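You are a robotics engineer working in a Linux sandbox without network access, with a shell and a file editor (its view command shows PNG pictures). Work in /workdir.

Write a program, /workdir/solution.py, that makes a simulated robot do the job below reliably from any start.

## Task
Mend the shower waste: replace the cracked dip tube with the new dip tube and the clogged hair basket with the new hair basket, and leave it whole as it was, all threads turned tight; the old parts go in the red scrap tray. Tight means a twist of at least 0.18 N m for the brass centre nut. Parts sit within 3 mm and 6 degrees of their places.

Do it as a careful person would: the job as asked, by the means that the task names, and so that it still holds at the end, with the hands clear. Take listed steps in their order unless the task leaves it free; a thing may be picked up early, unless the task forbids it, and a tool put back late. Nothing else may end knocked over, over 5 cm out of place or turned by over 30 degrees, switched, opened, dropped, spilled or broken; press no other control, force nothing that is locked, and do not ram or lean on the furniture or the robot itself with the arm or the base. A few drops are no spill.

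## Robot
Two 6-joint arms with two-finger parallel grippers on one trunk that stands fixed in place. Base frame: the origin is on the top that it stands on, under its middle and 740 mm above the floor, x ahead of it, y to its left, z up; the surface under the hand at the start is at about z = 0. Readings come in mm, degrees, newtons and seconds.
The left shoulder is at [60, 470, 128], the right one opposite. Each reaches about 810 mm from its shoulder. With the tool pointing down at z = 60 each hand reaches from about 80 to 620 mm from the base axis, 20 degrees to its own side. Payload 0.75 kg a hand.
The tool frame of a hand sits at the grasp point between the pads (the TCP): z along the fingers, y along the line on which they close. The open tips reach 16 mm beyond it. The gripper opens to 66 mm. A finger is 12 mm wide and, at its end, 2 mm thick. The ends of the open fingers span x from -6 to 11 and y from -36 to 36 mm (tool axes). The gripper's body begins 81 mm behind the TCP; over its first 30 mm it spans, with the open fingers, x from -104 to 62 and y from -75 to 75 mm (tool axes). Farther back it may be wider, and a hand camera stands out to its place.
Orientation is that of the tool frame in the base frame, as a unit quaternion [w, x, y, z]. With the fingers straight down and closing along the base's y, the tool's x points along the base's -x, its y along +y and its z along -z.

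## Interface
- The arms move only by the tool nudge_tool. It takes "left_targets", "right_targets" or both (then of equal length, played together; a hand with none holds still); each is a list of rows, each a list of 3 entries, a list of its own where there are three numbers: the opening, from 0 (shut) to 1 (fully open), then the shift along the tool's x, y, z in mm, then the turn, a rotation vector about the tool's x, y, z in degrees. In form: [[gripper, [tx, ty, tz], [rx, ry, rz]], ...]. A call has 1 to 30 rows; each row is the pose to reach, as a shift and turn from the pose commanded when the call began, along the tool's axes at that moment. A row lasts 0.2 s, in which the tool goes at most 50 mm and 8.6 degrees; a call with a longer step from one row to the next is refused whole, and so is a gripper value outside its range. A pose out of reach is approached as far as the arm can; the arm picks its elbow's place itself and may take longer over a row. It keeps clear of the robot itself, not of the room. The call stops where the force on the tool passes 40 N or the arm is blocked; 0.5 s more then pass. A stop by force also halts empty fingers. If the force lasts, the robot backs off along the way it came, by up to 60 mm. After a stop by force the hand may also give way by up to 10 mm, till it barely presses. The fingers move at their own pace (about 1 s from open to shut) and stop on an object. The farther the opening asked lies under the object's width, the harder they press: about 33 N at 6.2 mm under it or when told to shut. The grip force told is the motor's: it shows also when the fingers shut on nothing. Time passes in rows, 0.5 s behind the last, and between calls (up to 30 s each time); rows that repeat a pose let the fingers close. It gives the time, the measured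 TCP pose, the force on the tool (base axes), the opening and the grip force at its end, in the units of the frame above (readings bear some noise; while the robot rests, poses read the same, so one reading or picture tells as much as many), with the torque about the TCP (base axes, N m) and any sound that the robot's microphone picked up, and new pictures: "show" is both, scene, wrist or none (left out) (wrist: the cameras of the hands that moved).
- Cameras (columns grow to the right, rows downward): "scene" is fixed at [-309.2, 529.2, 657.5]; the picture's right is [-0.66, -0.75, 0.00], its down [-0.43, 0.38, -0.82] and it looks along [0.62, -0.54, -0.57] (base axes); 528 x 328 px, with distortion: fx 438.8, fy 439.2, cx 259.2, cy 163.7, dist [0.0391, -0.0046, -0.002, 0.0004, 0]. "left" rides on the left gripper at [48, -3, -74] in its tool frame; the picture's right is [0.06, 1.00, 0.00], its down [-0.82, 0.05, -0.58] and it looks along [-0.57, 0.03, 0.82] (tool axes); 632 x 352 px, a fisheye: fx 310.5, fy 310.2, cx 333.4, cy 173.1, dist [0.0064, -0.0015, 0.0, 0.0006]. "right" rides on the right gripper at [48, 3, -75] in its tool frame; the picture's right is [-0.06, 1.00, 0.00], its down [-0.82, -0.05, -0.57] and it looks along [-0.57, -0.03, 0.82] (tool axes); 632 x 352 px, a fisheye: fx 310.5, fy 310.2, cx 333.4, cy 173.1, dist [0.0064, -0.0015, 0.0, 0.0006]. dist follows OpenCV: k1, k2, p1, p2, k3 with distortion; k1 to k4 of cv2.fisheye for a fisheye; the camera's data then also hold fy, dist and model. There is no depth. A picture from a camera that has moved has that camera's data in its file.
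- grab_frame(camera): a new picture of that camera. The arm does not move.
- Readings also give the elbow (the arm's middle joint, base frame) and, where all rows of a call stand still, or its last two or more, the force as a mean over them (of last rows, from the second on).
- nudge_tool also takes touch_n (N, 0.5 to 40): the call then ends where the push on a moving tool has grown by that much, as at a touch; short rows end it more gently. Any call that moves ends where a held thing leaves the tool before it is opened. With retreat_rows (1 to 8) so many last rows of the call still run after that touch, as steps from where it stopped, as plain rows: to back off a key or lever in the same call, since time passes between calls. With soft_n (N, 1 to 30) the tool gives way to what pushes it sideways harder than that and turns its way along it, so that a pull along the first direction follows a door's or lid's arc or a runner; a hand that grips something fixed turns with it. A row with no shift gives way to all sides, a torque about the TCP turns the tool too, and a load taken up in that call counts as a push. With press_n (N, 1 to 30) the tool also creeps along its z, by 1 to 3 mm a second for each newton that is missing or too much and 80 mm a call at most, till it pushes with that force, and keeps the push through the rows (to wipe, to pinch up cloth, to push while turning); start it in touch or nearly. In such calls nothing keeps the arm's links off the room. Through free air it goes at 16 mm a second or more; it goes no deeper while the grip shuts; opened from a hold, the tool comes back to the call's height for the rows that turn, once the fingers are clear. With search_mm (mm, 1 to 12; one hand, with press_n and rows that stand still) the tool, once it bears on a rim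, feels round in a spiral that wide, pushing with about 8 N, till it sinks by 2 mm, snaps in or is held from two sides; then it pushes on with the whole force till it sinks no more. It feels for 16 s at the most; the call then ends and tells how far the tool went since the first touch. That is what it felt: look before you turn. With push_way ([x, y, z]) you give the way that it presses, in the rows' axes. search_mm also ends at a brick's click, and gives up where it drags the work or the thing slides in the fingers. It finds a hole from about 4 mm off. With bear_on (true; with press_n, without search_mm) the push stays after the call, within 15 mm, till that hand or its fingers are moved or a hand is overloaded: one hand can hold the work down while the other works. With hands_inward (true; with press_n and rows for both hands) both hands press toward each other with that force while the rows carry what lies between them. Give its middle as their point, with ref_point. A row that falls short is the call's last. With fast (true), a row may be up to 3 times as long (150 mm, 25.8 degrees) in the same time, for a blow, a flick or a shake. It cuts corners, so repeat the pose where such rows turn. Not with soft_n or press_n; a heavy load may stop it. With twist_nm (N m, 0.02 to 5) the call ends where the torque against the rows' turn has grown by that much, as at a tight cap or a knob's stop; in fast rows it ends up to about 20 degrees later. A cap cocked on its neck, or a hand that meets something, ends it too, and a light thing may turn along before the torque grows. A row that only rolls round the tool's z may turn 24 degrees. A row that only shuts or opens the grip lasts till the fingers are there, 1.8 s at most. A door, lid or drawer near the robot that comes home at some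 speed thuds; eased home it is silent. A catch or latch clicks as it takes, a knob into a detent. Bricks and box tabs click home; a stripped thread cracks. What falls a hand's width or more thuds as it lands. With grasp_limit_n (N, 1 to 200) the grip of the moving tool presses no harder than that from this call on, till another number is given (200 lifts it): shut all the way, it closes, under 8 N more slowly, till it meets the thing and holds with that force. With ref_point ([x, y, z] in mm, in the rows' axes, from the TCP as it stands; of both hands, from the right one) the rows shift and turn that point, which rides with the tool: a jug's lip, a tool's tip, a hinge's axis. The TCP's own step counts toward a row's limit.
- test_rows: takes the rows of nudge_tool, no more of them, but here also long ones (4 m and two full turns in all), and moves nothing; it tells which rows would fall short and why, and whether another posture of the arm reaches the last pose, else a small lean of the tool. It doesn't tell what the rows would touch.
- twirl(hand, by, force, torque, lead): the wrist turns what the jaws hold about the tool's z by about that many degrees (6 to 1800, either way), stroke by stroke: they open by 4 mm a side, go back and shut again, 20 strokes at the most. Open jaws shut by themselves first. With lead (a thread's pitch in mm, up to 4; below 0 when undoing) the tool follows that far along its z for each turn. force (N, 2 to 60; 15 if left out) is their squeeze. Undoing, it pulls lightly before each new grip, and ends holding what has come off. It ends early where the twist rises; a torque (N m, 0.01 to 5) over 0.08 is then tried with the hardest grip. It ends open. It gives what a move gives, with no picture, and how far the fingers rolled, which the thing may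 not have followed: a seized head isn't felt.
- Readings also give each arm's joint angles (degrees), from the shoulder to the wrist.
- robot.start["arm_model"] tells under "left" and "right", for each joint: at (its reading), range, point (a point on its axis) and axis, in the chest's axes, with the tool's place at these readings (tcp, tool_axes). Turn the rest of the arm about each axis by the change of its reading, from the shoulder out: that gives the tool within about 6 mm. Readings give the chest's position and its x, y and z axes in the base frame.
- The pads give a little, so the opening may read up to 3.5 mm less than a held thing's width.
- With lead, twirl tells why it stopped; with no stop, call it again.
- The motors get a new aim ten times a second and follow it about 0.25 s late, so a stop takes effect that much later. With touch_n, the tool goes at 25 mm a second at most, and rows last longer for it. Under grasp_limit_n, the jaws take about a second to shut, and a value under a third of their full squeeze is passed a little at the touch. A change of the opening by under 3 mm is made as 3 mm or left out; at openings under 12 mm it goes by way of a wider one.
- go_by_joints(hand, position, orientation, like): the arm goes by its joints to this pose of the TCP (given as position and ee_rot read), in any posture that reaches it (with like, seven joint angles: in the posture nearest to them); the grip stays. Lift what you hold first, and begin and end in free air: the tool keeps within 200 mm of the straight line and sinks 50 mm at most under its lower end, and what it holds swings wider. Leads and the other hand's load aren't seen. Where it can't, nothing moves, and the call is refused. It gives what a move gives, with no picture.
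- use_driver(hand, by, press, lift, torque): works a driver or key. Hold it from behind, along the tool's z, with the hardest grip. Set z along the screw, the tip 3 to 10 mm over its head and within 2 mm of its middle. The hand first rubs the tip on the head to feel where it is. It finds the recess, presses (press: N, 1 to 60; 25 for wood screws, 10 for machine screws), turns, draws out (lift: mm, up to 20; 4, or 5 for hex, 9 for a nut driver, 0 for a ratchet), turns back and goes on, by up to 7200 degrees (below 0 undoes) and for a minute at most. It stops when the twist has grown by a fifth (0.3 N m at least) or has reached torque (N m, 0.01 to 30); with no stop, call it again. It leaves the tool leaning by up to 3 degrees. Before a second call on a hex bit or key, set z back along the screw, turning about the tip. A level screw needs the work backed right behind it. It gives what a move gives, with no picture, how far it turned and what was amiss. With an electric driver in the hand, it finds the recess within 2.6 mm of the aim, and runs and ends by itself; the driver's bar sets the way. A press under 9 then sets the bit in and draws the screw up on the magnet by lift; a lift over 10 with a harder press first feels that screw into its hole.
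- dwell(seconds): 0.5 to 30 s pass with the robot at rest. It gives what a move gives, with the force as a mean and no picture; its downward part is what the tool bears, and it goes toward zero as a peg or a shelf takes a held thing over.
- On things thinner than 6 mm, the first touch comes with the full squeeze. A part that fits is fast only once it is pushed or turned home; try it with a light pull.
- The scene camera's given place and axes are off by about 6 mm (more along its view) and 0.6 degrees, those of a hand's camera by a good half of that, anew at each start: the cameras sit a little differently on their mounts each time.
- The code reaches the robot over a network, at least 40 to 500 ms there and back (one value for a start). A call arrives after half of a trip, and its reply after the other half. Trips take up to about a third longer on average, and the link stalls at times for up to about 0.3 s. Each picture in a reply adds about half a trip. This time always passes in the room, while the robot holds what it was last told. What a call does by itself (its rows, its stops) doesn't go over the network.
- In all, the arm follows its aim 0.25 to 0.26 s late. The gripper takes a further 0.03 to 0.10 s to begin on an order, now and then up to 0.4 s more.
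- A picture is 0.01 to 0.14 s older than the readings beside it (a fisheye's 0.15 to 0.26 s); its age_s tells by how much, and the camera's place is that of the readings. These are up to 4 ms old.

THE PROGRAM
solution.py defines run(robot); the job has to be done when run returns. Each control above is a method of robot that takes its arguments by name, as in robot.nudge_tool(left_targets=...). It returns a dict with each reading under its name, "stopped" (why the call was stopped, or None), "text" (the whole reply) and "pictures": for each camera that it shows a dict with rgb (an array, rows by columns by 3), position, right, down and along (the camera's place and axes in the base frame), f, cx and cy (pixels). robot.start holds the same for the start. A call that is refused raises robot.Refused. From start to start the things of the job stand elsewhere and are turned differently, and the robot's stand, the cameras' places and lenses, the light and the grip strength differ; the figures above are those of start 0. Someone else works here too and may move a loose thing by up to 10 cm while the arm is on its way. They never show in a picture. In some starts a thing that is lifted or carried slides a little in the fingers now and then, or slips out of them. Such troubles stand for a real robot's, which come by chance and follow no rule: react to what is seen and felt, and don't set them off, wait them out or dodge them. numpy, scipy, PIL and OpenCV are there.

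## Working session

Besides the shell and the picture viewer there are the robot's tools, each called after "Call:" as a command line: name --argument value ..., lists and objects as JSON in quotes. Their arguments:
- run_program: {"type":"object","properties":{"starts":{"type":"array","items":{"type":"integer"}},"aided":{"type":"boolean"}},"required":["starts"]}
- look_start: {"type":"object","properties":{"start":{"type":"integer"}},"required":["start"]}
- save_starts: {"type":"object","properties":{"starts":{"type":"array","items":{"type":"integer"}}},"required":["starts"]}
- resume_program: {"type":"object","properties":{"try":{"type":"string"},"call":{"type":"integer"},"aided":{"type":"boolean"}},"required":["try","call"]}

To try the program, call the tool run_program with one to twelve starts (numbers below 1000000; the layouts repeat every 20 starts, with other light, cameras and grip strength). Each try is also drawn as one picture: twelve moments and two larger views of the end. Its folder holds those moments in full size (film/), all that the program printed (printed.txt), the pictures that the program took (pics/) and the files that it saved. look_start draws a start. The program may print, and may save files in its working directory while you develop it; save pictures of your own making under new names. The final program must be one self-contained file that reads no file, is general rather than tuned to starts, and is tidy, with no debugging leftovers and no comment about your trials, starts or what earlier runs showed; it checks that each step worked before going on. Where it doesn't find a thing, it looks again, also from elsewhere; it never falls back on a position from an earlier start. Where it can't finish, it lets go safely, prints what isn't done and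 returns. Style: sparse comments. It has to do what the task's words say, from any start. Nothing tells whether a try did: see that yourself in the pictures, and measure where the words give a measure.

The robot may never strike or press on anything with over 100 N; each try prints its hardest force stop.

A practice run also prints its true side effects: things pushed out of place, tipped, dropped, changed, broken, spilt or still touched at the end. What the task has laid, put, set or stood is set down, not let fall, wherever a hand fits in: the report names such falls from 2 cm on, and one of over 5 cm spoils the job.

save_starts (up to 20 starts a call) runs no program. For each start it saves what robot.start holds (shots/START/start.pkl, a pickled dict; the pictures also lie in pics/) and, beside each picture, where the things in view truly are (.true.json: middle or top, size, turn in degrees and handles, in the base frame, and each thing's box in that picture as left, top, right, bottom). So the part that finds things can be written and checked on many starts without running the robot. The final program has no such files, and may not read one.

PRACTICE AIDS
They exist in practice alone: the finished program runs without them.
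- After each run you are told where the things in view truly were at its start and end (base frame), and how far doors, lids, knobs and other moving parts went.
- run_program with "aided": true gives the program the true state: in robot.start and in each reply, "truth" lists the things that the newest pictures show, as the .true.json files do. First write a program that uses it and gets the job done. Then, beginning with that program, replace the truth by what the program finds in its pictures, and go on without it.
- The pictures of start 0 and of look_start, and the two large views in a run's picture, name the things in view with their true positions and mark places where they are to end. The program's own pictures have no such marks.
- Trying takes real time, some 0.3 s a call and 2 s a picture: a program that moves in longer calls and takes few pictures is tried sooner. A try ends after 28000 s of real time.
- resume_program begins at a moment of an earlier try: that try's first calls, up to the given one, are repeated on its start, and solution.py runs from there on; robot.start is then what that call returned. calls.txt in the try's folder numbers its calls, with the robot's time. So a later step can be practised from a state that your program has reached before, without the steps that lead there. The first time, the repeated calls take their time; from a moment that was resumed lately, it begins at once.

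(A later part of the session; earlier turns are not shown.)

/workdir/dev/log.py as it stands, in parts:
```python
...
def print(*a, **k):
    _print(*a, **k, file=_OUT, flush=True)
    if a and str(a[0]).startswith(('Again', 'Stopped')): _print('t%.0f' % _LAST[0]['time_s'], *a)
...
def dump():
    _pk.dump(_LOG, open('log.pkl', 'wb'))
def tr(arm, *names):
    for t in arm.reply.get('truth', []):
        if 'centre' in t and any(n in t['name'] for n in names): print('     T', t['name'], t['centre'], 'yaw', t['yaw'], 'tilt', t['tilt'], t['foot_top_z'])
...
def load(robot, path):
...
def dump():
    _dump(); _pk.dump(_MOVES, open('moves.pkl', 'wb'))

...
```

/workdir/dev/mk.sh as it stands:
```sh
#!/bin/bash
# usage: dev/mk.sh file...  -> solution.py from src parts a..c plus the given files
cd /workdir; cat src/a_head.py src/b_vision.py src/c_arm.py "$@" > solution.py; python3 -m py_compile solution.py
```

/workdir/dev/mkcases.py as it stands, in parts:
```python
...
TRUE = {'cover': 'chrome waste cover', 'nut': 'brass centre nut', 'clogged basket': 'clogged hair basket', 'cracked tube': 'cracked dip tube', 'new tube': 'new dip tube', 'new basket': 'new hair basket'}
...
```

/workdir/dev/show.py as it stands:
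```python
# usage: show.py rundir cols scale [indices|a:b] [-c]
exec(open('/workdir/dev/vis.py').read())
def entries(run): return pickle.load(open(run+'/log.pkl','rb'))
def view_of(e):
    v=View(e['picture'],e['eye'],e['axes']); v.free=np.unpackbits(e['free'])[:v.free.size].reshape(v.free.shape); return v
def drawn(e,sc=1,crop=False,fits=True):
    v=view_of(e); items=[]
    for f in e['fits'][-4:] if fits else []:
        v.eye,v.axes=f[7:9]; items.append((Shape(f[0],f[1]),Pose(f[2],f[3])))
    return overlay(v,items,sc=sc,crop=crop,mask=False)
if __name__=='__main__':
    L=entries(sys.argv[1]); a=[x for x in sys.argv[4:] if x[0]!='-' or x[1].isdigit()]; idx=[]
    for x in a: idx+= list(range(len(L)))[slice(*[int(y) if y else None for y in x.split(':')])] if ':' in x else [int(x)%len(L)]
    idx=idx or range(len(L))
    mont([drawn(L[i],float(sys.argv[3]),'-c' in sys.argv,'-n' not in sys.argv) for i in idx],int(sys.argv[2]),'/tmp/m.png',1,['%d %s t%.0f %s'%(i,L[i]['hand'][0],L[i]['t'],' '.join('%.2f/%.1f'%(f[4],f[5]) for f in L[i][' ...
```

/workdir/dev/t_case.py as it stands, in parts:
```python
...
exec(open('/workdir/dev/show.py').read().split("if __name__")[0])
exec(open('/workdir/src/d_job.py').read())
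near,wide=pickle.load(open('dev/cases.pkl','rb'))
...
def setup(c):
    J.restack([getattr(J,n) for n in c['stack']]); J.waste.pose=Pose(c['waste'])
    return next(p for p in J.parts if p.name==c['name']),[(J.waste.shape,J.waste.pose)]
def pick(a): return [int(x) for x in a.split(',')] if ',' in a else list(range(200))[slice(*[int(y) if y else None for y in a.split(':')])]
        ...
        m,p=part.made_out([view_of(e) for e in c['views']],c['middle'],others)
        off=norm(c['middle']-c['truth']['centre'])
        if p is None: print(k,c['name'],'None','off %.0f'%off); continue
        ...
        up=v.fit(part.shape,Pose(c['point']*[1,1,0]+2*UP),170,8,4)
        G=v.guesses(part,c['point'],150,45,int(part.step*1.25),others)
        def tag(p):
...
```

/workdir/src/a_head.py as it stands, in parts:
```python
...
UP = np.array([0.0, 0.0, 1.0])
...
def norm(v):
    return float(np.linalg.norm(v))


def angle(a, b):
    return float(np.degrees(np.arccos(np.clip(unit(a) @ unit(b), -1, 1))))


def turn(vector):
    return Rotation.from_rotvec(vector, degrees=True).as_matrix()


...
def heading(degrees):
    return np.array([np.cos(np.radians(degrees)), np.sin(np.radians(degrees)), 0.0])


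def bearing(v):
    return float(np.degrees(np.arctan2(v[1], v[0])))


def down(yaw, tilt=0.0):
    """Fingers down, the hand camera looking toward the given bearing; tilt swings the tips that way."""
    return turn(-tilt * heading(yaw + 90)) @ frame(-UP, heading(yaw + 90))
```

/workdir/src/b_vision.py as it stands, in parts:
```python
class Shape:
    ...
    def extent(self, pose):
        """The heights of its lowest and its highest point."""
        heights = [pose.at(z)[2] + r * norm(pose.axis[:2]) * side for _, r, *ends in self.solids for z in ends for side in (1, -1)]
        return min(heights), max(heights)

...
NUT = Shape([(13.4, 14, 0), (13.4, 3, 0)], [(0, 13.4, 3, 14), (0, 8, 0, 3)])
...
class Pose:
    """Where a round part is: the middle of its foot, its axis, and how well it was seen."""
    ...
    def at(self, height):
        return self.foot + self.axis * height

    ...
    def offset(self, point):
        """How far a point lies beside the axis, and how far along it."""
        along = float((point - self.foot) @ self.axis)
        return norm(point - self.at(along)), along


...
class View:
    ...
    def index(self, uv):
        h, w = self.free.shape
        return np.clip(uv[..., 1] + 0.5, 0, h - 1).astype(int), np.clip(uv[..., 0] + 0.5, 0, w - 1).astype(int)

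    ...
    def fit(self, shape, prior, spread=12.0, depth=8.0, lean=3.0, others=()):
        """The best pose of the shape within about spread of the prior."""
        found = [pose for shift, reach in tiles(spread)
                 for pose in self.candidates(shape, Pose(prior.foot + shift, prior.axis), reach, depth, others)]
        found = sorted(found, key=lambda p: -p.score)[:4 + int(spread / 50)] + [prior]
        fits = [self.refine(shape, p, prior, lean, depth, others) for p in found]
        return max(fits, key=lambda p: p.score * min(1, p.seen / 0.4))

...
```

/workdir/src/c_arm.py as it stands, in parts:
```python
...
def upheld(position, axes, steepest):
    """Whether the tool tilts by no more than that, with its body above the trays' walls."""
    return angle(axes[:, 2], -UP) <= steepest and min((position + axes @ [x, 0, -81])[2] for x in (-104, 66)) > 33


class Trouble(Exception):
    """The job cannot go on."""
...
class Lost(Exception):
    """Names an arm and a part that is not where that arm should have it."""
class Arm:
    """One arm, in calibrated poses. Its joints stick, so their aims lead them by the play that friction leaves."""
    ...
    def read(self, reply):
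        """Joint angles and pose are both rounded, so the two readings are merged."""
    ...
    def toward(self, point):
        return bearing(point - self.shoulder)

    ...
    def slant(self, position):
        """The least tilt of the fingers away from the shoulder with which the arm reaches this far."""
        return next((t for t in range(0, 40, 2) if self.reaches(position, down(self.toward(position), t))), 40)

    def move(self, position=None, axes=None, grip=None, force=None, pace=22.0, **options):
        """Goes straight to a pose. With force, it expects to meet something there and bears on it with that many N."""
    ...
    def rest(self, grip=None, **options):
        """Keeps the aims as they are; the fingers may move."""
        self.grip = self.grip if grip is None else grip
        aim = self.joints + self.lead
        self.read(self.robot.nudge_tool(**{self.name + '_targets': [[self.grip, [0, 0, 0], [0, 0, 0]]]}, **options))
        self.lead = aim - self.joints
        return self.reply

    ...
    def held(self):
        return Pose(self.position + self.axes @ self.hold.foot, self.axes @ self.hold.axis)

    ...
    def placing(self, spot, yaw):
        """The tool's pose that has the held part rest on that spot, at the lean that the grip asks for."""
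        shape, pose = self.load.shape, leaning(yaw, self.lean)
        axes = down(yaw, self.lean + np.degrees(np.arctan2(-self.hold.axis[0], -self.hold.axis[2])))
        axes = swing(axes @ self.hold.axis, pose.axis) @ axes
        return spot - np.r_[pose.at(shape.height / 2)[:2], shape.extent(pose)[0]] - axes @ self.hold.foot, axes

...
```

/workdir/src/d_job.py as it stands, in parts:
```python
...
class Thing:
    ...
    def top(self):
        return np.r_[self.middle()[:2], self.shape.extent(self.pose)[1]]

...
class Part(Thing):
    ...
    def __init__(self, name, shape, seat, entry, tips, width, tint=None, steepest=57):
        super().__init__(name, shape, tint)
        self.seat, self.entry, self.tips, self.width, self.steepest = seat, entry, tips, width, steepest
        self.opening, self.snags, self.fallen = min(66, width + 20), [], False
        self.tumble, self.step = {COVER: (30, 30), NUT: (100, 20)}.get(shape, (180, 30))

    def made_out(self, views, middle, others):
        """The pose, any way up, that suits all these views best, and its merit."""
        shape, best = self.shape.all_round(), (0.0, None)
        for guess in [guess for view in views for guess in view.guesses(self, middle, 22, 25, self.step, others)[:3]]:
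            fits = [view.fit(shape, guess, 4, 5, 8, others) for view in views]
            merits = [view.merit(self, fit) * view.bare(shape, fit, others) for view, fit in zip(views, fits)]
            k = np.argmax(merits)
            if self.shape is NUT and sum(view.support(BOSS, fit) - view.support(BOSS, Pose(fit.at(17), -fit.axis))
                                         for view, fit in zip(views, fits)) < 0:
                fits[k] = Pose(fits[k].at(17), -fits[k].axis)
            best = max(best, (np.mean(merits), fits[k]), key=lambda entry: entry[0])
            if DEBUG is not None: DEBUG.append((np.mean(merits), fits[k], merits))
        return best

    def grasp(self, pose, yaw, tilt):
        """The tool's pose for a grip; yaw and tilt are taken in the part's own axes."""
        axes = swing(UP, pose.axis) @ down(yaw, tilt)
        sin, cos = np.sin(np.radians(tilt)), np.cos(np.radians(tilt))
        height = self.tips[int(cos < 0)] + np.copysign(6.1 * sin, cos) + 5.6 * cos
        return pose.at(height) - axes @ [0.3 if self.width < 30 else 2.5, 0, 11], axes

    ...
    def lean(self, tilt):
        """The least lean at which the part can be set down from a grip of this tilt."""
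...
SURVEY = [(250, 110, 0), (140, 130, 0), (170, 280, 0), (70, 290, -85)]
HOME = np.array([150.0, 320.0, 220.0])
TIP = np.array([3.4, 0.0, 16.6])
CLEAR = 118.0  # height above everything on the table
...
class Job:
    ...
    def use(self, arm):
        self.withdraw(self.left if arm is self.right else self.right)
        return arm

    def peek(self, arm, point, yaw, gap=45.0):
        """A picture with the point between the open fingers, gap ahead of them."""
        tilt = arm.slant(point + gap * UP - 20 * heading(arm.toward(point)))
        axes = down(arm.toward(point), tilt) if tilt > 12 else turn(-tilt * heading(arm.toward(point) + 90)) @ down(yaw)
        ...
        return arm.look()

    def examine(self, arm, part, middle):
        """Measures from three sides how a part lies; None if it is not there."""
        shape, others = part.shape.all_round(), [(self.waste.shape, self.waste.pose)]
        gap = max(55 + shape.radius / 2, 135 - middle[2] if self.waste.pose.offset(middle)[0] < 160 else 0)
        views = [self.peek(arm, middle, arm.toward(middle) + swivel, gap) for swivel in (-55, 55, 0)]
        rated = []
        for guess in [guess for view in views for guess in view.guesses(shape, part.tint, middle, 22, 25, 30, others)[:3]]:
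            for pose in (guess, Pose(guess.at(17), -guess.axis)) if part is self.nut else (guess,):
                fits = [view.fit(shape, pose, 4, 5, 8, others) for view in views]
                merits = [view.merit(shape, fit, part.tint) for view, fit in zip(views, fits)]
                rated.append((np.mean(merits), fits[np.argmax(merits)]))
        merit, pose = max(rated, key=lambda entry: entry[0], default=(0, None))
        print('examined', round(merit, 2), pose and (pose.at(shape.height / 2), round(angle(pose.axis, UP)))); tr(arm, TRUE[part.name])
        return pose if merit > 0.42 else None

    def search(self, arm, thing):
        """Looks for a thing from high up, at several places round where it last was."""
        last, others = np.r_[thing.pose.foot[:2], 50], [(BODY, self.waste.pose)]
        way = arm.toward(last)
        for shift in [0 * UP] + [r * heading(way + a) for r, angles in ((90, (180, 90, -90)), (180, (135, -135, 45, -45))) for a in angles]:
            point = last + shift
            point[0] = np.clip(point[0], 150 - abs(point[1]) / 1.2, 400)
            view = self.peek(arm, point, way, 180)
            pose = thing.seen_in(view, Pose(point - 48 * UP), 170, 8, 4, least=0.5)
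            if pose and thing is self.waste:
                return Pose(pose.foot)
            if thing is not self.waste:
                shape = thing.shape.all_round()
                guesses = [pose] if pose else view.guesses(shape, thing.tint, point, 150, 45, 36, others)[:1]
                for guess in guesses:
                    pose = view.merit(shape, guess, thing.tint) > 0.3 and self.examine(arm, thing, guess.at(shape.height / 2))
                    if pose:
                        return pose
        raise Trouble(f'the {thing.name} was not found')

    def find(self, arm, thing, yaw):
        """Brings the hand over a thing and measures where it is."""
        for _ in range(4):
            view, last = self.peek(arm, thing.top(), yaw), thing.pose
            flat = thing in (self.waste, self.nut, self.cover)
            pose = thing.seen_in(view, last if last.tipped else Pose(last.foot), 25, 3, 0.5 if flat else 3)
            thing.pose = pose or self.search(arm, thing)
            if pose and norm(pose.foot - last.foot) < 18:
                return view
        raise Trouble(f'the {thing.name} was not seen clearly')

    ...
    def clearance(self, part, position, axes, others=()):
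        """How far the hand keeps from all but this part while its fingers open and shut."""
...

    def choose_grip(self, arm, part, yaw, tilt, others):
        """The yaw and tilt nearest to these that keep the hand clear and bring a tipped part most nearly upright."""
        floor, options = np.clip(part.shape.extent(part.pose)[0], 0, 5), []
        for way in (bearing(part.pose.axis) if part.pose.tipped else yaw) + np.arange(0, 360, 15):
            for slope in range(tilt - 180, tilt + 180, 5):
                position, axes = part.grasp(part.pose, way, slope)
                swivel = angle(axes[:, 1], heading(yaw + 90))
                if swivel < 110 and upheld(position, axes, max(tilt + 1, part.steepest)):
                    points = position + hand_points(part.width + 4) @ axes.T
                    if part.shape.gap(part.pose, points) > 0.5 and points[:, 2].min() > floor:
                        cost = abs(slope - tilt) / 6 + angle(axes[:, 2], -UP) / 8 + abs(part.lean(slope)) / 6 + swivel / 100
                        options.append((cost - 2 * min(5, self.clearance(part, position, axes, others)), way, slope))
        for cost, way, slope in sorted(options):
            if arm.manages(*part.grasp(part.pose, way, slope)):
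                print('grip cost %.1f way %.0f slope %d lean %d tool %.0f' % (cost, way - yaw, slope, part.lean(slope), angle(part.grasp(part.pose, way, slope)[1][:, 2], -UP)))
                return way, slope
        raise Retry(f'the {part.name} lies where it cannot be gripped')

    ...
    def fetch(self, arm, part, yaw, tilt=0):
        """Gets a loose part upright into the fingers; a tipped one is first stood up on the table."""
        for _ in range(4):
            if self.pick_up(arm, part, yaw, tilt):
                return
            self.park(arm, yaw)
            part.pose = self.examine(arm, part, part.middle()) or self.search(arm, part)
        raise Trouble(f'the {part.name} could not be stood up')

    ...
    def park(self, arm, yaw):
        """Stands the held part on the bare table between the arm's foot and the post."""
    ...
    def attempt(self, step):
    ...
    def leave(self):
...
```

```bash
cd /workdir; python3 - <<'E'
p='src/d_job.py'; s=open(p).read()
s=s.replace("view.guesses(self, middle, 22, 25, self.step, others)","view.guesses(self, middle, 22, 40, self.step, others)")
a=s.index("    def examine("); b=s.index("    def find(")
s=s[:a]+'''    def examine(self, arm, part, middle):
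        """Measures from three sides how a part lies; gives the merit and the pose."""
        gap = max(55 + part.shape.radius / 2, 135 - middle[2] if self.waste.pose.offset(middle)[0] < 160 else 0)
        views = [self.peek(arm, middle, arm.toward(middle) + swivel, gap) for swivel in (-55, 55, 0)]
        merit, pose = part.made_out(views, middle, [(self.waste.shape, self.waste.pose)])
        print('examined', round(merit, 2), pose and (pose.at(part.shape.height / 2), round(angle(pose.axis, UP)))); tr(arm, TRUE[part.name])
        return merit, pose

    def search(self, arm, thing):
        """Looks for a thing from high up, at several places round where it last was."""
        last, others = np.r_[thing.pose.foot[:2], 50], [(self.waste.shape, self.waste.pose)]
        way, tried, best = arm.toward(last), [], (0.0, None)
        for k, (distance, aside) in enumerate(LOOKOUTS):
            point = last + distance * heading(way + aside)
            point[0] = np.clip(point[0], 150 - abs(point[1]) / 1.2, 400)
            view = self.peek(arm, point, way, 180)
            guesses = [view.fit(thing.shape, Pose(point - 48 * UP), 170, 8, 4)]
            if thing is self.waste:
                if view.merit(thing, guesses[0]) > 0.5:
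                    return Pose(guesses[0].foot)
                continue
            if view.merit(thing, guesses[0]) < 0.58:
                guesses += view.guesses(thing, point, 150, 45, thing.step * 6 // 5, others)[:5]
            guesses.sort(key=lambda pose: -view.merit(thing, pose))
            for guess in guesses:
                middle = guess.at(thing.shape.height / 2)
                if view.merit(thing, guess) > 0.35 and len(tried) < 2 * k + 2 and all(norm(middle - p) > 25 for p in tried):
                    tried.append(middle)
                    best = max(best, self.examine(arm, thing, middle), key=lambda entry: entry[0])
                if best[0] > max(0.42, 0.56 - 0.04 * k):
                    return best[1]
        raise Trouble(f'the {thing.name} was not found')

'''+s[b:]
s=s.replace("""HOME = np.array""","""LOOKOUTS = [(0, 0), (90, 180), (90, 90), (90, -90), (180, 135), (180, -135), (180, 45), (180, -45)]
HOME = np.array""")
s=s.replace("""            part.pose = self.examine(arm, part, part.middle()) or self.search(arm, part)
""","""            merit, pose = self.examine(arm, part, part.middle())
            part.pose = pose if merit > 0.53 else self.search(arm, part)
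""")
s=s.replace("floor, options = np.clip(part.shape.extent(part.pose)[0], 0, 5), []","floor, options = min(5, part.shape.extent(part.pose)[0]), []")
s=s.replace("""                        options.append((cost - 2 * min(5, self.clearance(part, position, axes, others)), way, slope))""",
"""                        room = self.clearance(part, position, axes, others)
                        options.append((cost - 2 * min(5, room) - 8 * min(1, room), way, slope))""")
s=s.replace("print('grip cost %.1f way %.0f slope %d lean %d tool %.0f' % (cost, way - yaw, slope, part.lean(slope), angle(part.grasp(part.pose, way, slope)[1][:, 2], -UP)))",
"print('grip cost %.1f way %.0f slope %d lean %d tool %.0f room %.1f' % (cost, way - yaw, slope, part.lean(slope), angle(part.grasp(part.pose, way, slope)[1][:, 2], -UP), self.clearance(part, *part.grasp(part.pose, way, slope), others)))")
open(p,'w').write(s)
p='dev/t_case.py'; s=open(p).read()
s=s.replace("        off=norm(","        if p: pickle.dump((p.foot,p.axis),open('/tmp/pose%d.pkl'%k,'wb'))\n        off=norm(").replace("int(part.step*1.25)","part.step*6//5")
s+='''
if __name__=='__main__' and sys.argv[1]=='grip':
    import types
    R=types.SimpleNamespace(start=pickle.load(open('shots/0/start.pkl','rb'))); arms={n:Arm(R,n) for n in ('left','right')}
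    J.tray=(np.array([900,900,4.]),0)
    for k in pick(sys.argv[2]):
        c=near[k]; part,others=setup(c)
        for q in J.parts: q.pose=Pose([900,900,0])
        part.pose=Pose(*pickle.load(open('/tmp/pose%d.pkl'%k,'rb'))); arm=arms[c['views'][0]['hand']]; t0=time.time()
        print(k,c['name'],c['truth']['tilt'],'r %.0f'%J.waste.pose.offset(part.middle())[0],end=': ')
        try: J.choose_grip(arm,part,arm.toward(part.pose.foot),arm.slant(part.pose.foot*[1,1,0]+(CLEAR+40)*UP),[])
        except Retry as e: print(e)
'''
open(p,'w').write(s)
E
(OMP_NUM_THREADS=1 python3 dev/t_case.py near 0,2,4,6,8,10,12,18,46,48,16,35,39 > /tmp/n0.txt & OMP_NUM_THREADS=1 python3 dev/t_case.py near 1,3,5,7,9,11,13,17,19,50,45,20 > /tmp/n1.txt; wait); sort -n /tmp/n0.txt /tmp/n1.txt; time python3 dev/t_case.py grip 0,1,2,3,4,5,6,7,8,9,10,11,12,13,16,18,19,20,35,50
```

```text
 0 clogged basket true  25 off   9 | ok  0.75 tilt  25 err [ 9. -1. -0.] | alt 0.41 tilt 159  16s
 1 nut            true  90 off   9 | ok  0.63 tilt  91 err [ 5.  4. -7.] | alt 0.38 tilt 138  4s
 2 new basket     true  24 off   9 | ok  0.79 tilt  24 err [ 7.  3. -0.] | alt 0.37 tilt 154  18s
 3 cracked tube   true 180 off   9 | ok  0.70 tilt 180 err [-1. -2. -1.] | alt 0.42 tilt 0  42s
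 4 new tube       true  10 off   9 | ok  0.68 tilt   9 err [ 1. -1. -1.] | alt 0.29 tilt 178  32s
 5 nut            true 119 off   9 | ok  0.72 tilt 119 err [-5.  1.  1.] | alt 0.50 tilt 155  7s
 6 clogged basket true  77 off   9 | ok  0.69 tilt  77 err [6. 3. 0.] | alt 0.26 tilt 155  14s
 7 cracked tube   true  20 off   9 | ok  0.68 tilt  20 err [ 3.  1. -1.] | alt 0.32 tilt 175  39s
 8 new tube       true  21 off   9 | ok  0.39 tilt  17 err [3. 3. 0.] | alt 0.36 tilt 175  30s
 9 cracked tube   true 180 off   9 | ok  0.72 tilt 180 err [-3. -2. -1.] | alt 0.43 tilt 0  37s
10 clogged basket true  77 off   9 | ok  0.63 tilt  77 err [-9.  2. -2.] | alt 0.27 tilt 161  9s
11 cracked tube   true 166 off   9 | ok  0.65 tilt 166 err [-10.   2.   1.] | alt 0.33 tilt 8  39s
12 new tube       true  26 off   9 | ok  0.69 tilt  26 err [-9.  0. -3.] | alt 0.41 tilt 153  33s
13 new basket     true  19 off   9 | ok  0.78 tilt  21 err [-10.   2.  -1.] | alt None  14s
16 cover          true   0 off  15 | ok  0.62 tilt   0 err [ 8. -1.  0.] | alt 0.42 tilt 24  8s
17 nut            true  90 off 127 | BAD 0.45 tilt 115 err [64. 99. 86.] | alt 0.40 tilt 116  6s
18 nut            true  90 off  26 | ok  0.59 tilt  88 err [11.  1. -3.] | alt 0.39 tilt 138  2s
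19 nut            true 180 off  12 | ok  0.73 tilt 178 err [11.  4. -0.] | alt 0.47 tilt 147  4s
20 nut            true   0 off   9 | ok  0.64 tilt   2 err [-8.  1. -1.] | alt 0.35 tilt 48  4s
35 clogged basket true   0 off   3 | ok  0.71 tilt   0 err [1. 0. 0.] | alt 0.30 tilt 65  13s
39 nut            true   0 off   7 | ok  0.57 tilt   2 err [ 6.  5. -1.] | alt 0.33 tilt 30  7s
45 nut None off 76
46 nut            true  90 off  23 | ok  0.68 tilt  89 err [ 0. -4.  0.] | alt 0.44 tilt 137  5s
48 nut            true  90 off  54 | BAD 0.40 tilt 179 err [35. -0. 34.] | alt 0.38 tilt 154  7s
50 nut            true  90 off  11 | ok  0.67 tilt  90 err [-0. -2. -1.] | alt 0.47 tilt 145  7s
0 clogged basket 25 r 32: grip cost -14.9 way 3 slope 0 lean 0 tool 25 room 10.1
1 nut 90 r 105: grip cost 0.0 way -16 slope -55 lean 25 tool 36 room 45.2
2 new basket 24 r 31: grip cost -14.9 way 353 slope 0 lean 0 tool 24 room 5.1
3 cracked tube 180 r 369: grip cost 30.8 way 206 slope 150 lean -120 tool 30 room 227.4
4 new tube 10 r 163: grip cost -16.7 way 353 slope 0 lean 0 tool 9 room 74.3
5 nut 119 r 35: grip cost 23.9 way -14 slope 80 lean -40 tool 42 room 0.2
6 clogged basket 77 r 254: grip cost -2.7 way 30 slope 50 lean -20 tool 27 room 29.3
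7 cracked tube 20 r 28: grip cost -15.4 way 367 slope 0 lean 0 tool 20 room 16.4
8 new tube 21 r 25: grip cost -15.3 way 362 slope 10 lean 0 tool 8 room 23.7
9 cracked tube 180 r 253: grip cost 30.7 way 33 slope 150 lean -120 tool 30 room 95.0
10 clogged basket 77 r 124: grip cost -3.5 way 60 slope -45 lean 15 tool 32 room 67.5
11 cracked tube 166 r 172: grip cost 26.3 way 68 slope -135 lean 105 tool 32 room 54.5
12 new tube 26 r 291: grip cost -14.6 way 362 slope 0 lean 0 tool 26 room 114.2
13 new basket 19 r 174: grip cost -15.3 way 357 slope 0 lean 0 tool 21 room 73.2
16 cover 0 r 0: grip cost -17.9 way 0 slope 0 lean 0 tool 0 room 12.6
18 nut 90 r 126: grip cost -1.1 way 46 slope -50 lean 20 tool 38 room 34.5
19 nut 180 r 140: grip cost 28.7 way -46 slope 150 lean -105 tool 28 room 7.0
20 nut 0 r 123: grip cost -17.8 way 0 slope 0 lean 0 tool 2 room 19.8
35 clogged basket 0 r 0: grip cost -12.1 way 0 slope 18 lean 0 tool 18 room 3.2
50 nut 90 r 35: grip cost 32.0 way -20 slope -40 lean 10 tool 50 room -1.7
real	0m6.711s
user	0m6.707s
sys	0m0.161s
```

```bash
cd /workdir; python3 - <<'E'
p='src/d_job.py'; s=open(p).read()
s=s.replace("self.opening, self.snags, self.fallen = min(66, width + 20), [], False","self.opening, self.snags, self.fallen = min(66, 1.4 * width + 2), [], False")
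s=s.replace("if swivel < 110 and upheld(","if swivel < 165 and upheld(")
open(p,'w').write(s)
E
python3 dev/t_case.py grip 0,1,2,3,5,6,10,11,18,19,20,46,50; python3 - <<'E'
import pickle
s=pickle.load(open('/workdir/shots/0/start.pkl','rb'))
for n in ('left','right'): print(s['arm_model'][n]['range'], s['arm_model'][n]['at'])
E
```

```text
0 clogged basket 25 r 32: grip cost -14.9 way 3 slope 0 lean 0 tool 25 room 10.1
1 nut 90 r 105: grip cost 0.0 way -16 slope -55 lean 25 tool 36 room 45.1
2 new basket 24 r 31: grip cost -14.9 way 353 slope 0 lean 0 tool 24 room 5.1
3 cracked tube 180 r 369: grip cost 30.8 way 206 slope 150 lean -120 tool 30 room 227.4
5 nut 119 r 35: grip cost 15.0 way -14 slope 85 lean -45 tool 37 room 1.8
6 clogged basket 77 r 254: grip cost -2.7 way 30 slope 50 lean -20 tool 27 room 29.3
10 clogged basket 77 r 124: grip cost -3.5 way 60 slope -45 lean 15 tool 32 room 67.5
11 cracked tube 166 r 172: grip cost 26.3 way 68 slope -135 lean 105 tool 32 room 54.5
18 nut 90 r 126: grip cost -1.1 way 46 slope -50 lean 20 tool 38 room 35.9
19 nut 180 r 140: grip cost 28.7 way -46 slope 150 lean -105 tool 28 room 7.0
20 nut 0 r 123: grip cost -17.8 way 0 slope 0 lean 0 tool 2 room 19.8
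46 nut 90 r 36: grip cost 22.4 way -34 slope -105 lean 75 tool 22 room 1.3
50 nut 90 r 35: grip cost 22.4 way -35 slope -105 lean 75 tool 21 room 1.2
[[-175.0, 175.0], [-104.0, 70.0], [0.0, 0.0], [2.0, 178.0], [-175.0, 175.0], [-105.0, 126.0], [-175.0, 175.0]] [50.37, 7.37, 0.01, 79.25, -0.01, 94.38, 50.13]
[[-175.0, 175.0], [-104.0, 70.0], [0.0, 0.0], [2.0, 178.0], [-175.0, 175.0], [-105.0, 126.0], [-175.0, 175.0]] [50.64, 8.6, 0.0, 77.59, 0.08, 94.74, 50.24]
```

```bash
cd /workdir; python3 - <<'E'
p='src/d_job.py'; s=open(p).read()
s=s.replace("min(66, 1.4 * width + 2)","min(66, width + (12 if shape is NUT else 20))")
open(p,'w').write(s)
import json,glob
W=[]
for k in range(20):
    for f in glob.glob(f'/workdir/shots/{k}/pics/*.true.json'):
        t=[t for t in json.load(open(f))['things'] if t['name']=='shower waste body' and 'centre' in t]
        if t: W.append(t[0]['centre'][:2]); break
print(len(W),W)
open('dev/nasty.py','w').write('''
# deliberate awkward drops
import random as _rnd
_W = np.array(%r)
_PLAN = {}
_TODO = {}
_FIRST = [0]
_travel = Job.travel
def _nasty(self, arm, position, axes, grip=None):
    part = arm.load
    if not (part and part not in self.stack and _TODO.get(part.name) and not arm.lean):
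        return _travel(self, arm, position, axes, grip)
    kind, rng, w = _TODO[part.name].pop(0), _TODO['rng'], self.waste.pose
    yaw, lean = bearing(-arm.axes[:, 0]), 0
    if kind == 'gap': spot = w.at(105) + 37 * heading(rng.uniform(0, 360))
    if kind == 'flange': spot = w.at(108) + rng.uniform(25, 70) * heading(bearing(-w.foot * [0, 1, 0] + [-100, 250 * arm.side, 0]) + rng.uniform(-50, 50))
    if kind == 'rim': spot = self.tray[0] + turn(self.tray[1] * UP) @ [rng.uniform(-90, 0), 98 + rng.uniform(-12, 12), 110]
    if kind == 'here': spot = np.r_[arm.held().foot[:2], 110] + rng.uniform(22, 35) * heading(rng.uniform(90, 270))
    if kind in ('tilt', 'over'):
        spot = np.array([95, 215 * arm.side, 0]) if part is not self.nut else np.array([175, 150 * arm.side, 0])
        if part in (self.old_basket, self.old_tube): spot = self.tray[0] * [1, 1, 0]
        spot = spot + (45 if kind == 'tilt' else 100) * UP; yaw, lean = arm.toward(spot), 55
    _travel(self, arm, *arm.placing(np.r_[spot[:2], 120], yaw))
    arm.lean = lean
    arm.move(*arm.placing(spot, yaw))
    arm.load, arm.lean, part.pose = None, 0, arm.held()
    arm.rest(min(1, (part.width + 14) / 66))
    print('  DROP', kind, part.name, part.pose.foot)
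    arm.move(arm.position + 40 * UP, down(yaw))
    raise Lost(arm, part)
Job.travel = _nasty
def run(robot):
    job = Job(robot)
    steps = job.steps()
    job.attempt(steps[0][1])
    layout = int(np.linalg.norm(_W - job.waste.pose.foot[:2] - [8, 0], axis=1).argmin())
    body = [t['centre'][:2] for t in robot.start['truth'] if t['name'] == 'shower waste body' and 'centre' in t]
    if body: layout = int(np.linalg.norm(_W - body[0], axis=1).argmin())
    order, todo = _PLAN[layout]
    _TODO.update(todo, rng=_rnd.Random(layout))
    print('layout', layout, order, todo)
    def stand(part):
        arm = job.use(job.left); yaw = arm.toward(part.pose.foot)
        job.fetch(arm, part, yaw); job.park(arm, yaw); job.peek(arm, part.top(), yaw); tr(arm, TRUE[part.name])
    for k in order:
        try:
            job.attempt(steps[k][1] if isinstance(k, int) else lambda: stand(getattr(job, k)))
        except (Trouble, robot.Refused) as e:
            print('Stopped', k, e)
            if isinstance(k, int): break
            job.leave()
    job.leave()
''' % W)
E
cat > /tmp/extra.py <<'E'
_PLAN = {
 0: ([1,2], {'nut': ['gap','gap']}), 1: ([1,2], {'nut': ['tilt','over']}), 2: ([1,2], {'nut': ['gap','over']}), 3: ([1,2], {'nut': ['flange','tilt']}), 
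 4: ([1,2,3,4], {'clogged basket': ['flange'], 'cracked tube': ['rim']}), 5: ([1,2,3,4], {'clogged basket': ['tilt'], 'cracked tube': ['flange']}), 7: ([1,2,3,4], {'cover': ['flange'], 'clogged basket': ['rim'], 'cracked tube': ['over']}),
 9: (['new_basket','new_tube'], {'new basket': ['tilt','here'], 'new tube': ['here']}), 10: (['new_basket','new_tube'], {'new basket': ['over'], 'new tube': ['tilt']}),
 11: (['new_tube','new_basket'], {'new basket': ['here','over'], 'new tube': ['over']}), 14: (['new_tube','new_basket'], {'new basket': ['tilt'], 'new tube': ['here', 'here']}),
 17: ([1,2], {'cover': ['flange', 'tilt'], 'nut': ['gap']})}
E
dev/mk.sh src/d_job.py dev/log.py dev/nasty.py /tmp/extra.py
```

```text
20 [[285.0, -32.0], [204.0, -27.0], [354.0, -116.0], [335.0, 52.0], [349.0, -59.0], [158.0, -14.0], [328.0, 40.0], [275.0, -14.0], [295.0, -52.0], [304.0, -12.0], [222.0, -59.0], [252.0, -57.0], [201.0, 6.0], [348.0, 12.0], [365.0, 11.0], [294.0, 8.0], [354.0, 11.0], [263.0, -2.0], [249.0, 43.0], [268.0, 22.0]]
```

Call:
run_program --starts '[0,1,2,3,4,5,7,9,10,11,14,17]' --aided true

```text
start 0: the program ran to its end; ended at 516 s after 218 calls; force stops 0; side effects: none; picture: runs/042_start0/film.png
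truly, at the start (base frame, mm): shower waste body middle [285.0, -32.0, 45.0], turned -95.0 degrees; new dip tube middle [269.0, 302.0, 28.0], turned -171.0 degrees; new hair basket middle [263.0, 166.0, 19.0], turned -88.0 degrees; chrome waste cover middle [275.0, -31.0, 90.0], turned -95.0 degrees; cracked dip tube middle [275.0, -31.0, 42.0], turned -95.0 degrees; red scrap tray top [252.0, -283.0, 4.0], turned -108.0 degrees; waste spares tray middle [275.0, 235.0, 19.0], turned -90.0 degrees; red scrap tray middle [252.0, -283.0, 14.0], turned -108.0 degrees; shower waste leaflet middle [533.0, -51.0, 133.0], turned -90.0 degrees
truly, at the end (base frame, mm): shower waste body middle [283.0, -36.0, 45.0], turned -95.0 degrees; new dip tube middle [269.0, 302.0, 28.0], turned -171.0 degrees; new hair basket middle [263.0, 166.0, 19.0], turned -88.0 degrees; brass centre nut middle [296.0, -63.0, 66.0], turned -8.0 degrees; chrome waste cover middle [59.0, -200.0, 23.0], turned -95.0 degrees; cracked dip tube middle [272.0, -35.0, 42.0], turned -95.0 degrees; clogged hair basket middle [272.0, -35.0, 60.0], turned -84.0 degrees; red scrap tray top [252.0, -283.0, 4.0], turned -108.0 degrees; red scrap tray middle [252.0, -283.0, 14.0], turned -108.0 degrees; waste spares tray middle [275.0, 235.0, 19.0], turned -90.0 degrees; tap grease tub middle [430.0, -560.0, 20.0], turned -110.0 degrees
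t342 Again: the nut got away.
t389 Again: the nut could not be gripped.
t419 Again: the nut could not be gripped.
t447 Again: the nut could not be gripped.
t478 Again: the nut could not be gripped.
t508 Again: the nut could not be gripped.
t508 Stopped 2 the nut could not be gripped

start 1: the program ran to its end; ended at 433 s after 189 calls; force stops 0; side effects: none; picture: runs/042_start1/film.png
truly, at the start (base frame, mm): shower waste body middle [204.0, -27.0, 45.0], turned -76.0 degrees; new dip tube middle [316.0, 295.0, 28.0], turned 53.0 degrees; new hair basket middle [199.0, 262.0, 19.0], turned -167.0 degrees; chrome waste cover middle [194.0, -29.0, 90.0], turned -76.0 degrees; red scrap tray top [285.0, -242.0, 4.0], turned -91.0 degrees; shower waste leaflet middle [527.0, -18.0, 133.0], turned -88.0 degrees; red scrap tray middle [285.0, -242.0, 14.0], turned -91.0 degrees; waste spares tray middle [275.0, 235.0, 19.0], turned -90.0 degrees
truly, at the end (base frame, mm): shower waste body middle [204.0, -32.0, 45.0], turned -72.0 degrees; new dip tube middle [316.0, 295.0, 28.0], turned 53.0 degrees; new hair basket middle [199.0, 262.0, 19.0], turned -167.0 degrees; brass centre nut middle [98.0, -128.0, 7.0], turned -104.0 degrees; chrome waste cover middle [58.0, -205.0, 23.0], turned -77.0 degrees; cracked dip tube middle [194.0, -36.0, 42.0], turned -73.0 degrees; clogged hair basket middle [194.0, -36.0, 60.0], turned -172.0 degrees; red scrap tray top [285.0, -242.0, 4.0], turned -91.0 degrees; waste spares tray middle [275.0, 235.0, 19.0], turned -90.0 degrees; red scrap tray middle [285.0, -242.0, 14.0], turned -91.0 degrees; thread tape reel middle [412.0, 557.0, 23.0], turned -90.0 degrees; thread tape reel middle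 [410.0, 560.0, 8.0], turned -90.0 degrees; tap grease tub middle [430.0, -560.0, 20.0], turned -110.0 degrees
t312 Again: the nut got away.
t336 Again: the nut could not be gripped.
t359 Again: the nut could not be gripped.
t381 Again: the nut could not be gripped.
t404 Again: the nut could not be gripped.
t426 Again: the nut could not be gripped.
t426 Stopped 2 the nut could not be gripped

start 2: the program ran to its end; ended at 745 s after 342 calls; force stops 0; side effects: none; picture: runs/042_start2/film.png
truly, at the start (base frame, mm): shower waste body middle [354.0, -116.0, 45.0], turned -70.0 degrees; new dip tube middle [362.0, 187.0, 29.0], turned -21.0 degrees; new hair basket middle [250.0, 154.0, 19.0], turned -1.0 degrees; chrome waste cover middle [344.0, -120.0, 90.0], turned -70.0 degrees; red scrap tray top [288.0, -349.0, 4.0], turned -87.0 degrees; waste spares tray middle [302.0, 144.0, 19.0], turned -88.0 degrees; red scrap tray middle [288.0, -349.0, 14.0], turned -87.0 degrees; shower waste leaflet middle [570.0, -100.0, 133.0], turned -90.0 degrees
truly, at the end (base frame, mm): shower waste body middle [356.0, -115.0, 45.0], turned -70.0 degrees; new dip tube middle [362.0, 187.0, 29.0], turned -21.0 degrees; new hair basket middle [250.0, 154.0, 19.0], turned -1.0 degrees; brass centre nut middle [150.0, -139.0, 7.0], turned -137.0 degrees; chrome waste cover middle [67.0, -198.0, 23.0], turned -70.0 degrees; cracked dip tube middle [346.0, -118.0, 42.0], turned -70.0 degrees; clogged hair basket middle [346.0, -118.0, 60.0], turned -70.0 degrees; red scrap tray top [288.0, -349.0, 4.0], turned -87.0 degrees; red scrap tray middle [288.0, -349.0, 14.0], turned -87.0 degrees; waste spares tray middle [302.0, 144.0,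 19.0], turned -88.0 degrees; thread tape reel middle [462.0, 457.0, 23.0], turned -90.0 degrees; thread tape reel middle [460.0, 460.0, 8.0], turned -90.0 degrees
t303 Again: the nut got away.
t436 Again: the nut got away.
t540 Again: the nut got away.

start 3: the program ran to its end; ended at 1051 s after 453 calls; force stops 0; side effects: none; picture: runs/042_start3/film.png
truly, at the start (base frame, mm): shower waste body middle [335.0, 52.0, 45.0], turned -131.0 degrees; new dip tube middle [387.0, 342.0, 29.0], turned 111.0 degrees; new hair basket middle [250.0, 266.0, 21.0], turned -90.0 degrees; chrome waste cover middle [327.0, 59.0, 90.0], turned -131.0 degrees; red scrap tray top [283.0, -230.0, 4.0], turned -113.0 degrees; waste spares tray middle [320.0, 306.0, 19.0], turned -90.0 degrees; red scrap tray middle [283.0, -230.0, 14.0], turned -113.0 degrees; shower waste leaflet middle [576.0, 117.0, 133.0], turned -91.0 degrees; thread tape reel middle [462.0, 607.0, 23.0], turned -90.0 degrees
truly, at the end (base frame, mm): shower waste body middle [335.0, 54.0, 45.0], turned -129.0 degrees; new dip tube middle [387.0, 342.0, 29.0], turned 111.0 degrees; new hair basket middle [250.0, 266.0, 21.0], turned -90.0 degrees; brass centre nut middle [151.0, 143.0, 7.0], turned 124.0 degrees; chrome waste cover middle [67.0, 201.0, 23.0], turned -131.0 degrees; cracked dip tube middle [327.0, 60.0, 42.0], turned -129.0 degrees; clogged hair basket middle [327.0, 60.0, 60.0], turned -129.0 degrees; red scrap tray top [283.0, -230.0, 4.0], turned -113.0 degrees; red scrap tray middle [283.0, -230.0, 14.0], turned -113.0 degrees; waste spares tray middle [320.0, 306.0, 19.0], turned -90.0 degrees; tap grease tub middle [480.0, -510.0, 20.0],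 turned -110.0 degrees
t333 Again: the nut got away.
t742 Again: the nut got away.

start 4: the program ran to its end; ended at 556 s after 259 calls; force stops 0; side effects: none; picture: runs/042_start4/film.png
truly, at the start (base frame, mm): shower waste body middle [349.0, -59.0, 45.0], turned -76.0 degrees; new dip tube middle [347.0, 194.0, 30.0], turned -93.0 degrees; new hair basket middle [257.0, 219.0, 20.0], turned 9.0 degrees; chrome waste cover middle [339.0, -62.0, 90.0], turned -76.0 degrees; red scrap tray top [275.0, -305.0, 4.0], turned -76.0 degrees; red scrap tray middle [275.0, -305.0, 14.0], turned -76.0 degrees; waste spares tray middle [303.0, 216.0, 19.0], turned -93.0 degrees; shower waste leaflet middle [579.0, -43.0, 133.0], turned -88.0 degrees
truly, at the end (base frame, mm): shower waste body middle [350.0, -56.0, 45.0], turned -76.0 degrees; new dip tube middle [347.0, 194.0, 30.0], turned -93.0 degrees; new hair basket middle [257.0, 219.0, 20.0], turned 9.0 degrees; brass centre nut middle [158.0, -149.0, 7.0], turned -135.0 degrees; chrome waste cover middle [69.0, -199.0, 23.0], turned -76.0 degrees; cracked dip tube middle [316.0, -282.0, 28.0], turned -128.0 degrees; clogged hair basket middle [232.0, -306.0, 19.0], turned 105.0 degrees; red scrap tray top [275.0, -305.0, 4.0], turned -76.0 degrees; red scrap tray middle [275.0, -305.0, 14.0], turned -76.0 degrees; waste spares tray middle [303.0, 216.0, 19.0], turned -93.0 degrees; thread tape reel middle [462.0, 507.0, 23.0], turned -90.0 degrees; thread tape reel middle [460.0, 510.0, 8.0], turned -90.0 degrees
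t370 Again: the clogged basket got away.
t487 Again: the cracked tube got away.

start 5: the program ran to its end; ended at 578 s after 256 calls; force stops 0; side effects: none; picture: runs/042_start5/film.png
truly, at the start (base frame, mm): shower waste body middle [158.0, -14.0, 45.0], turned -94.0 degrees; new dip tube middle [266.0, 227.0, 30.0], turned -90.0 degrees; new hair basket middle [151.0, 206.0, 21.0], turned -90.0 degrees; chrome waste cover middle [148.0, -13.0, 90.0], turned -94.0 degrees; red scrap tray top [183.0, -254.0, 4.0], turned -99.0 degrees; shower waste leaflet middle [483.0, 43.0, 133.0], turned -90.0 degrees; waste spares tray middle [221.0, 247.0, 19.0], turned -90.0 degrees; red scrap tray middle [183.0, -254.0, 14.0], turned -99.0 degrees
truly, at the end (base frame, mm): shower waste body middle [159.0, -13.0, 45.0], turned -94.0 degrees; new dip tube middle [266.0, 227.0, 30.0], turned -90.0 degrees; new hair basket middle [151.0, 206.0, 21.0], turned -90.0 degrees; brass centre nut middle [-19.0, -256.0, 7.0], turned -137.0 degrees; chrome waste cover middle [9.0, -154.0, 23.0], turned -94.0 degrees; cracked dip tube middle [226.0, -243.0, 28.0], turned -120.0 degrees; clogged hair basket middle [131.0, -245.0, 19.0], turned -96.0 degrees; red scrap tray top [183.0, -254.0, 4.0], turned -99.0 degrees; red scrap tray middle [183.0, -254.0, 14.0], turned -99.0 degrees; waste spares tray middle [221.0, 247.0, 19.0], turned -90.0 degrees; tap grease tub middle [380.0, -560.0, 20.0], turned -110.0 degrees; shower waste leaflet middle [483.0, 43.0, 133.0], turned -90.0 degrees
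t369 Again: the clogged basket got away.
t506 Again: the cracked tube got away.

start 7: the program ran to its end; ended at 345 s after 185 calls; force stops 0; side effects: none; picture: runs/042_start7/film.png
truly, at the start (base frame, mm): shower waste body middle [275.0, -14.0, 45.0], turned -49.0 degrees; new dip tube middle [317.0, 215.0, 30.0], turned -91.0 degrees; new hair basket middle [199.0, 250.0, 19.0], turned -39.0 degrees; chrome waste cover middle [268.0, -20.0, 90.0], turned -49.0 degrees; cracked dip tube middle [268.0, -20.0, 42.0], turned -49.0 degrees; clogged hair basket middle [268.0, -20.0, 60.0], turned -49.0 degrees; red scrap tray top [252.0, -265.0, 4.0], turned -92.0 degrees; waste spares tray middle [272.0, 235.0, 19.0], turned -91.0 degrees; shower waste leaflet middle [522.0, -66.0, 133.0], turned -89.0 degrees; red scrap tray middle [252.0, -265.0, 14.0], turned -92.0 degrees
truly, at the end (base frame, mm): 
t208 Again: the cover got away.
t236 Again: the cover could not be gripped.
t266 Again: the cover could not be gripped.
t289 Again: the cover could not be gripped.
t314 Again: the cover could not be gripped.
t341 Again: the cover could not be gripped.
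t341 Stopped 1 the cover could not be gripped

start 9: the program ran to its end; ended at 681 s after 288 calls; force stops 0; side effects: none; picture: runs/042_start9/film.png
truly, at the start (base frame, mm): shower waste body middle [304.0, -12.0, 45.0], turned -91.0 degrees; new dip tube middle [371.0, 251.0, 28.0], turned 75.0 degrees; new hair basket middle [255.0, 145.0, 21.0], turned -90.0 degrees; chrome waste cover middle [294.0, -12.0, 90.0], turned -91.0 degrees; red scrap tray top [307.0, -261.0, 4.0], turned -75.0 degrees; waste spares tray middle [325.0, 185.0, 19.0], turned -90.0 degrees; shower waste leaflet middle [575.0, -72.0, 133.0], turned -90.0 degrees; red scrap tray middle [307.0, -261.0, 14.0], turned -75.0 degrees; thread tape reel middle [462.0, 507.0, 23.0], turned -90.0 degrees; thread tape reel middle [460.0, 510.0, 8.0], turned -90.0 degrees
truly, at the end (base frame, mm): shower waste body middle [304.0, -12.0, 45.0], turned -91.0 degrees; new dip tube middle [98.0, 115.0, 24.0], turned 74.0 degrees; new hair basket middle [66.0, 201.0, 15.0], turned -64.0 degrees; chrome waste cover middle [294.0, -12.0, 90.0], turned -91.0 degrees; cracked dip tube middle [294.0, -12.0, 42.0], turned -91.0 degrees; clogged hair basket middle [294.0, -12.0, 60.0], turned -91.0 degrees; red scrap tray top [307.0, -261.0, 4.0], turned -75.0 degrees; red scrap tray middle [307.0, -261.0, 14.0], turned -75.0 degrees; waste spares tray middle [323.0, 185.0, 19.0], turned -90.0 degrees; thread tape reel middle [462.0, 507.0, 23.0], turned -90.0 degrees; thread tape reel middle [460.0, 510.0, 8.0], turned -90.0 degrees
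t160 Again: the new basket got away.
t357 Again: the new basket got away.
t615 Again: the new tube got away.

start 10: the program ran to its end; ended at 591 s after 208 calls; force stops 0; side effects: none; picture: runs/042_start10/film.png
truly, at the start (base frame, mm): shower waste body middle [222.0, -59.0, 45.0], turned -61.0 degrees; new dip tube middle [357.0, 194.0, 30.0], turned -86.0 degrees; new hair basket middle [255.0, 245.0, 19.0], turned -103.0 degrees; chrome waste cover middle [213.0, -64.0, 90.0], turned -61.0 degrees; red scrap tray top [323.0, -310.0, 4.0], turned -79.0 degrees; waste spares tray middle [311.0, 210.0, 19.0], turned -86.0 degrees; red scrap tray middle [323.0, -310.0, 14.0], turned -79.0 degrees; shower waste leaflet middle [578.0, -60.0, 133.0], turned -89.0 degrees; thread tape reel middle [462.0, 507.0, 23.0], turned -90.0 degrees
truly, at the end (base frame, mm): shower waste body middle [222.0, -59.0, 45.0], turned -61.0 degrees; new dip tube middle [110.0, 113.0, 24.0], turned -117.0 degrees; new hair basket middle [77.0, 192.0, 15.0], turned -129.0 degrees; chrome waste cover middle [213.0, -64.0, 90.0], turned -61.0 degrees; cracked dip tube middle [213.0, -64.0, 42.0], turned -61.0 degrees; clogged hair basket middle [213.0, -64.0, 60.0], turned -61.0 degrees; red scrap tray top [323.0, -310.0, 4.0], turned -79.0 degrees; red scrap tray middle [323.0, -310.0, 14.0], turned -79.0 degrees; waste spares tray middle [311.0, 210.0, 19.0], turned -86.0 degrees; thread tape reel middle [462.0, 507.0, 23.0], turned -90.0 degrees; thread tape reel middle [460.0, 510.0, 8.0], turned -90.0 degrees
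t152 Again: the new basket got away.
t286 Again: the new tube got away.

start 11: the program ran to its end; ended at 1603 s after 323 calls; force stops 0; side effects: none; picture: runs/042_start11/film.png
truly, at the start (base frame, mm): shower waste body middle [252.0, -57.0, 45.0], turned -78.0 degrees; new dip tube middle [345.0, 211.0, 29.0], turned 2.0 degrees; new hair basket middle [281.0, 117.0, 19.0], turned 164.0 degrees; chrome waste cover middle [242.0, -59.0, 90.0], turned -78.0 degrees; cracked dip tube middle [242.0, -59.0, 42.0], turned -78.0 degrees; clogged hair basket middle [242.0, -59.0, 60.0], turned -78.0 degrees; red scrap tray top [311.0, -332.0, 4.0], turned -109.0 degrees; waste spares tray middle [291.0, 168.0, 19.0], turned -96.0 degrees; shower waste leaflet middle [570.0, 50.0, 133.0], turned -92.0 degrees; red scrap tray middle [311.0, -332.0, 14.0], turned -109.0 degrees
truly, at the end (base frame, mm): shower waste body middle [252.0, -57.0, 45.0], turned -78.0 degrees; new dip tube middle [59.0, 204.0, 33.0], turned 75.0 degrees; new hair basket middle [309.0, 258.0, 26.0], turned -138.0 degrees; chrome waste cover middle [242.0, -59.0, 90.0], turned -78.0 degrees; cracked dip tube middle [242.0, -59.0, 42.0], turned -78.0 degrees; clogged hair basket middle [242.0, -59.0, 60.0], turned -78.0 degrees; red scrap tray top [311.0, -332.0, 4.0], turned -109.0 degrees; red scrap tray middle [311.0, -332.0, 14.0], turned -109.0 degrees; waste spares tray middle [291.0, 168.0, 19.0], turned -96.0 degrees
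t247 Again: the new tube got away.
t302 Again: the new tube could not be gripped.
t1182 Stopped new_tube the new tube was not found
t1266 Again: the new basket got away.
t1582 Stopped new_basket the new basket was not found

start 14: the program ran to its end; ended at 1149 s after 300 calls; force stops 0; side effects: none; picture: runs/042_start14/film.png
truly, at the start (base frame, mm): shower waste body middle [365.0, 11.0, 45.0], turned -93.0 degrees; new dip tube middle [358.0, 238.0, 30.0], turned -95.0 degrees; new hair basket middle [253.0, 290.0, 19.0], turned 153.0 degrees; chrome waste cover middle [354.0, 12.0, 90.0], turned -93.0 degrees; red scrap tray top [275.0, -191.0, 4.0], turned -84.0 degrees; waste spares tray middle [315.0, 262.0, 19.0], turned -95.0 degrees; red scrap tray middle [275.0, -191.0, 14.0], turned -84.0 degrees; shower waste leaflet middle [577.0, 0.0, 133.0], turned -92.0 degrees; thread tape reel middle [462.0, 557.0, 23.0], turned -90.0 degrees; thread tape reel middle [460.0, 560.0, 8.0], turned -90.0 degrees
truly, at the end (base frame, mm): shower waste body middle [365.0, 11.0, 45.0], turned -93.0 degrees; new dip tube middle [57.0, 199.0, 24.0], turned -76.0 degrees; new hair basket middle [132.0, 137.0, 15.0], turned -141.0 degrees; chrome waste cover middle [354.0, 12.0, 90.0], turned -93.0 degrees; cracked dip tube middle [354.0, 12.0, 42.0], turned -93.0 degrees; clogged hair basket middle [354.0, 12.0, 60.0], turned -93.0 degrees; red scrap tray top [275.0, -191.0, 4.0], turned -84.0 degrees; red scrap tray middle [275.0, -191.0, 14.0], turned -84.0 degrees; waste spares tray middle [315.0, 262.0, 19.0], turned -95.0 degrees; thread tape reel middle [462.0, 557.0, 23.0], turned -90.0 degrees
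t738 Again: the new tube got away.
t865 Again: the new tube got away.
t1014 Again: the new basket got away.

start 17: the program ran to its end; ended at 378 s after 176 calls; force stops 0; side effects: none; picture: runs/042_start17/film.png
truly, at the start (base frame, mm): shower waste body middle [263.0, -2.0, 45.0], turned -113.0 degrees; new dip tube middle [320.0, 215.0, 30.0], turned -90.0 degrees; new hair basket middle [205.0, 195.0, 21.0], turned -90.0 degrees; chrome waste cover middle [254.0, 3.0, 90.0], turned -113.0 degrees; red scrap tray top [254.0, -267.0, 4.0], turned -116.0 degrees; waste spares tray middle [275.0, 235.0, 19.0], turned -90.0 degrees; shower waste leaflet middle [522.0, -5.0, 133.0], turned -90.0 degrees; red scrap tray middle [254.0, -267.0, 14.0], turned -116.0 degrees
truly, at the end (base frame, mm): shower waste body middle [263.0, -2.0, 45.0], turned -113.0 degrees; new dip tube middle [320.0, 215.0, 30.0], turned -90.0 degrees; new hair basket middle [205.0, 195.0, 21.0], turned -90.0 degrees; brass centre nut middle [254.0, 3.0, 83.0], turned -113.0 degrees; chrome waste cover middle [78.0, 94.0, 23.0], turned 115.0 degrees; cracked dip tube middle [254.0, 3.0, 42.0], turned -113.0 degrees; clogged hair basket middle [254.0, 3.0, 60.0], turned -113.0 degrees; red scrap tray top [254.0, -267.0, 4.0], turned -116.0 degrees; red scrap tray middle [254.0, -267.0, 14.0], turned -116.0 degrees; waste spares tray middle [275.0, 235.0, 19.0], turned -90.0 degrees; thread tape reel middle [412.0, 557.0, 23.0], turned -90.0 degrees; tap grease tub middle [430.0, -560.0, 20.0], turned -110.0 degrees; thread tape reel middle [410.0, 560.0, 8.0], turned -90.0 degrees
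t234 Again: the cover got away.
t275 Again: the cover could not be gripped.
t306 Again: the cover could not be gripped.
t324 Again: the cover could not be gripped.
t354 Again: the cover could not be gripped.
t374 Again: the cover could not be gripped.
t374 Stopped 1 the cover could not be gripped
```

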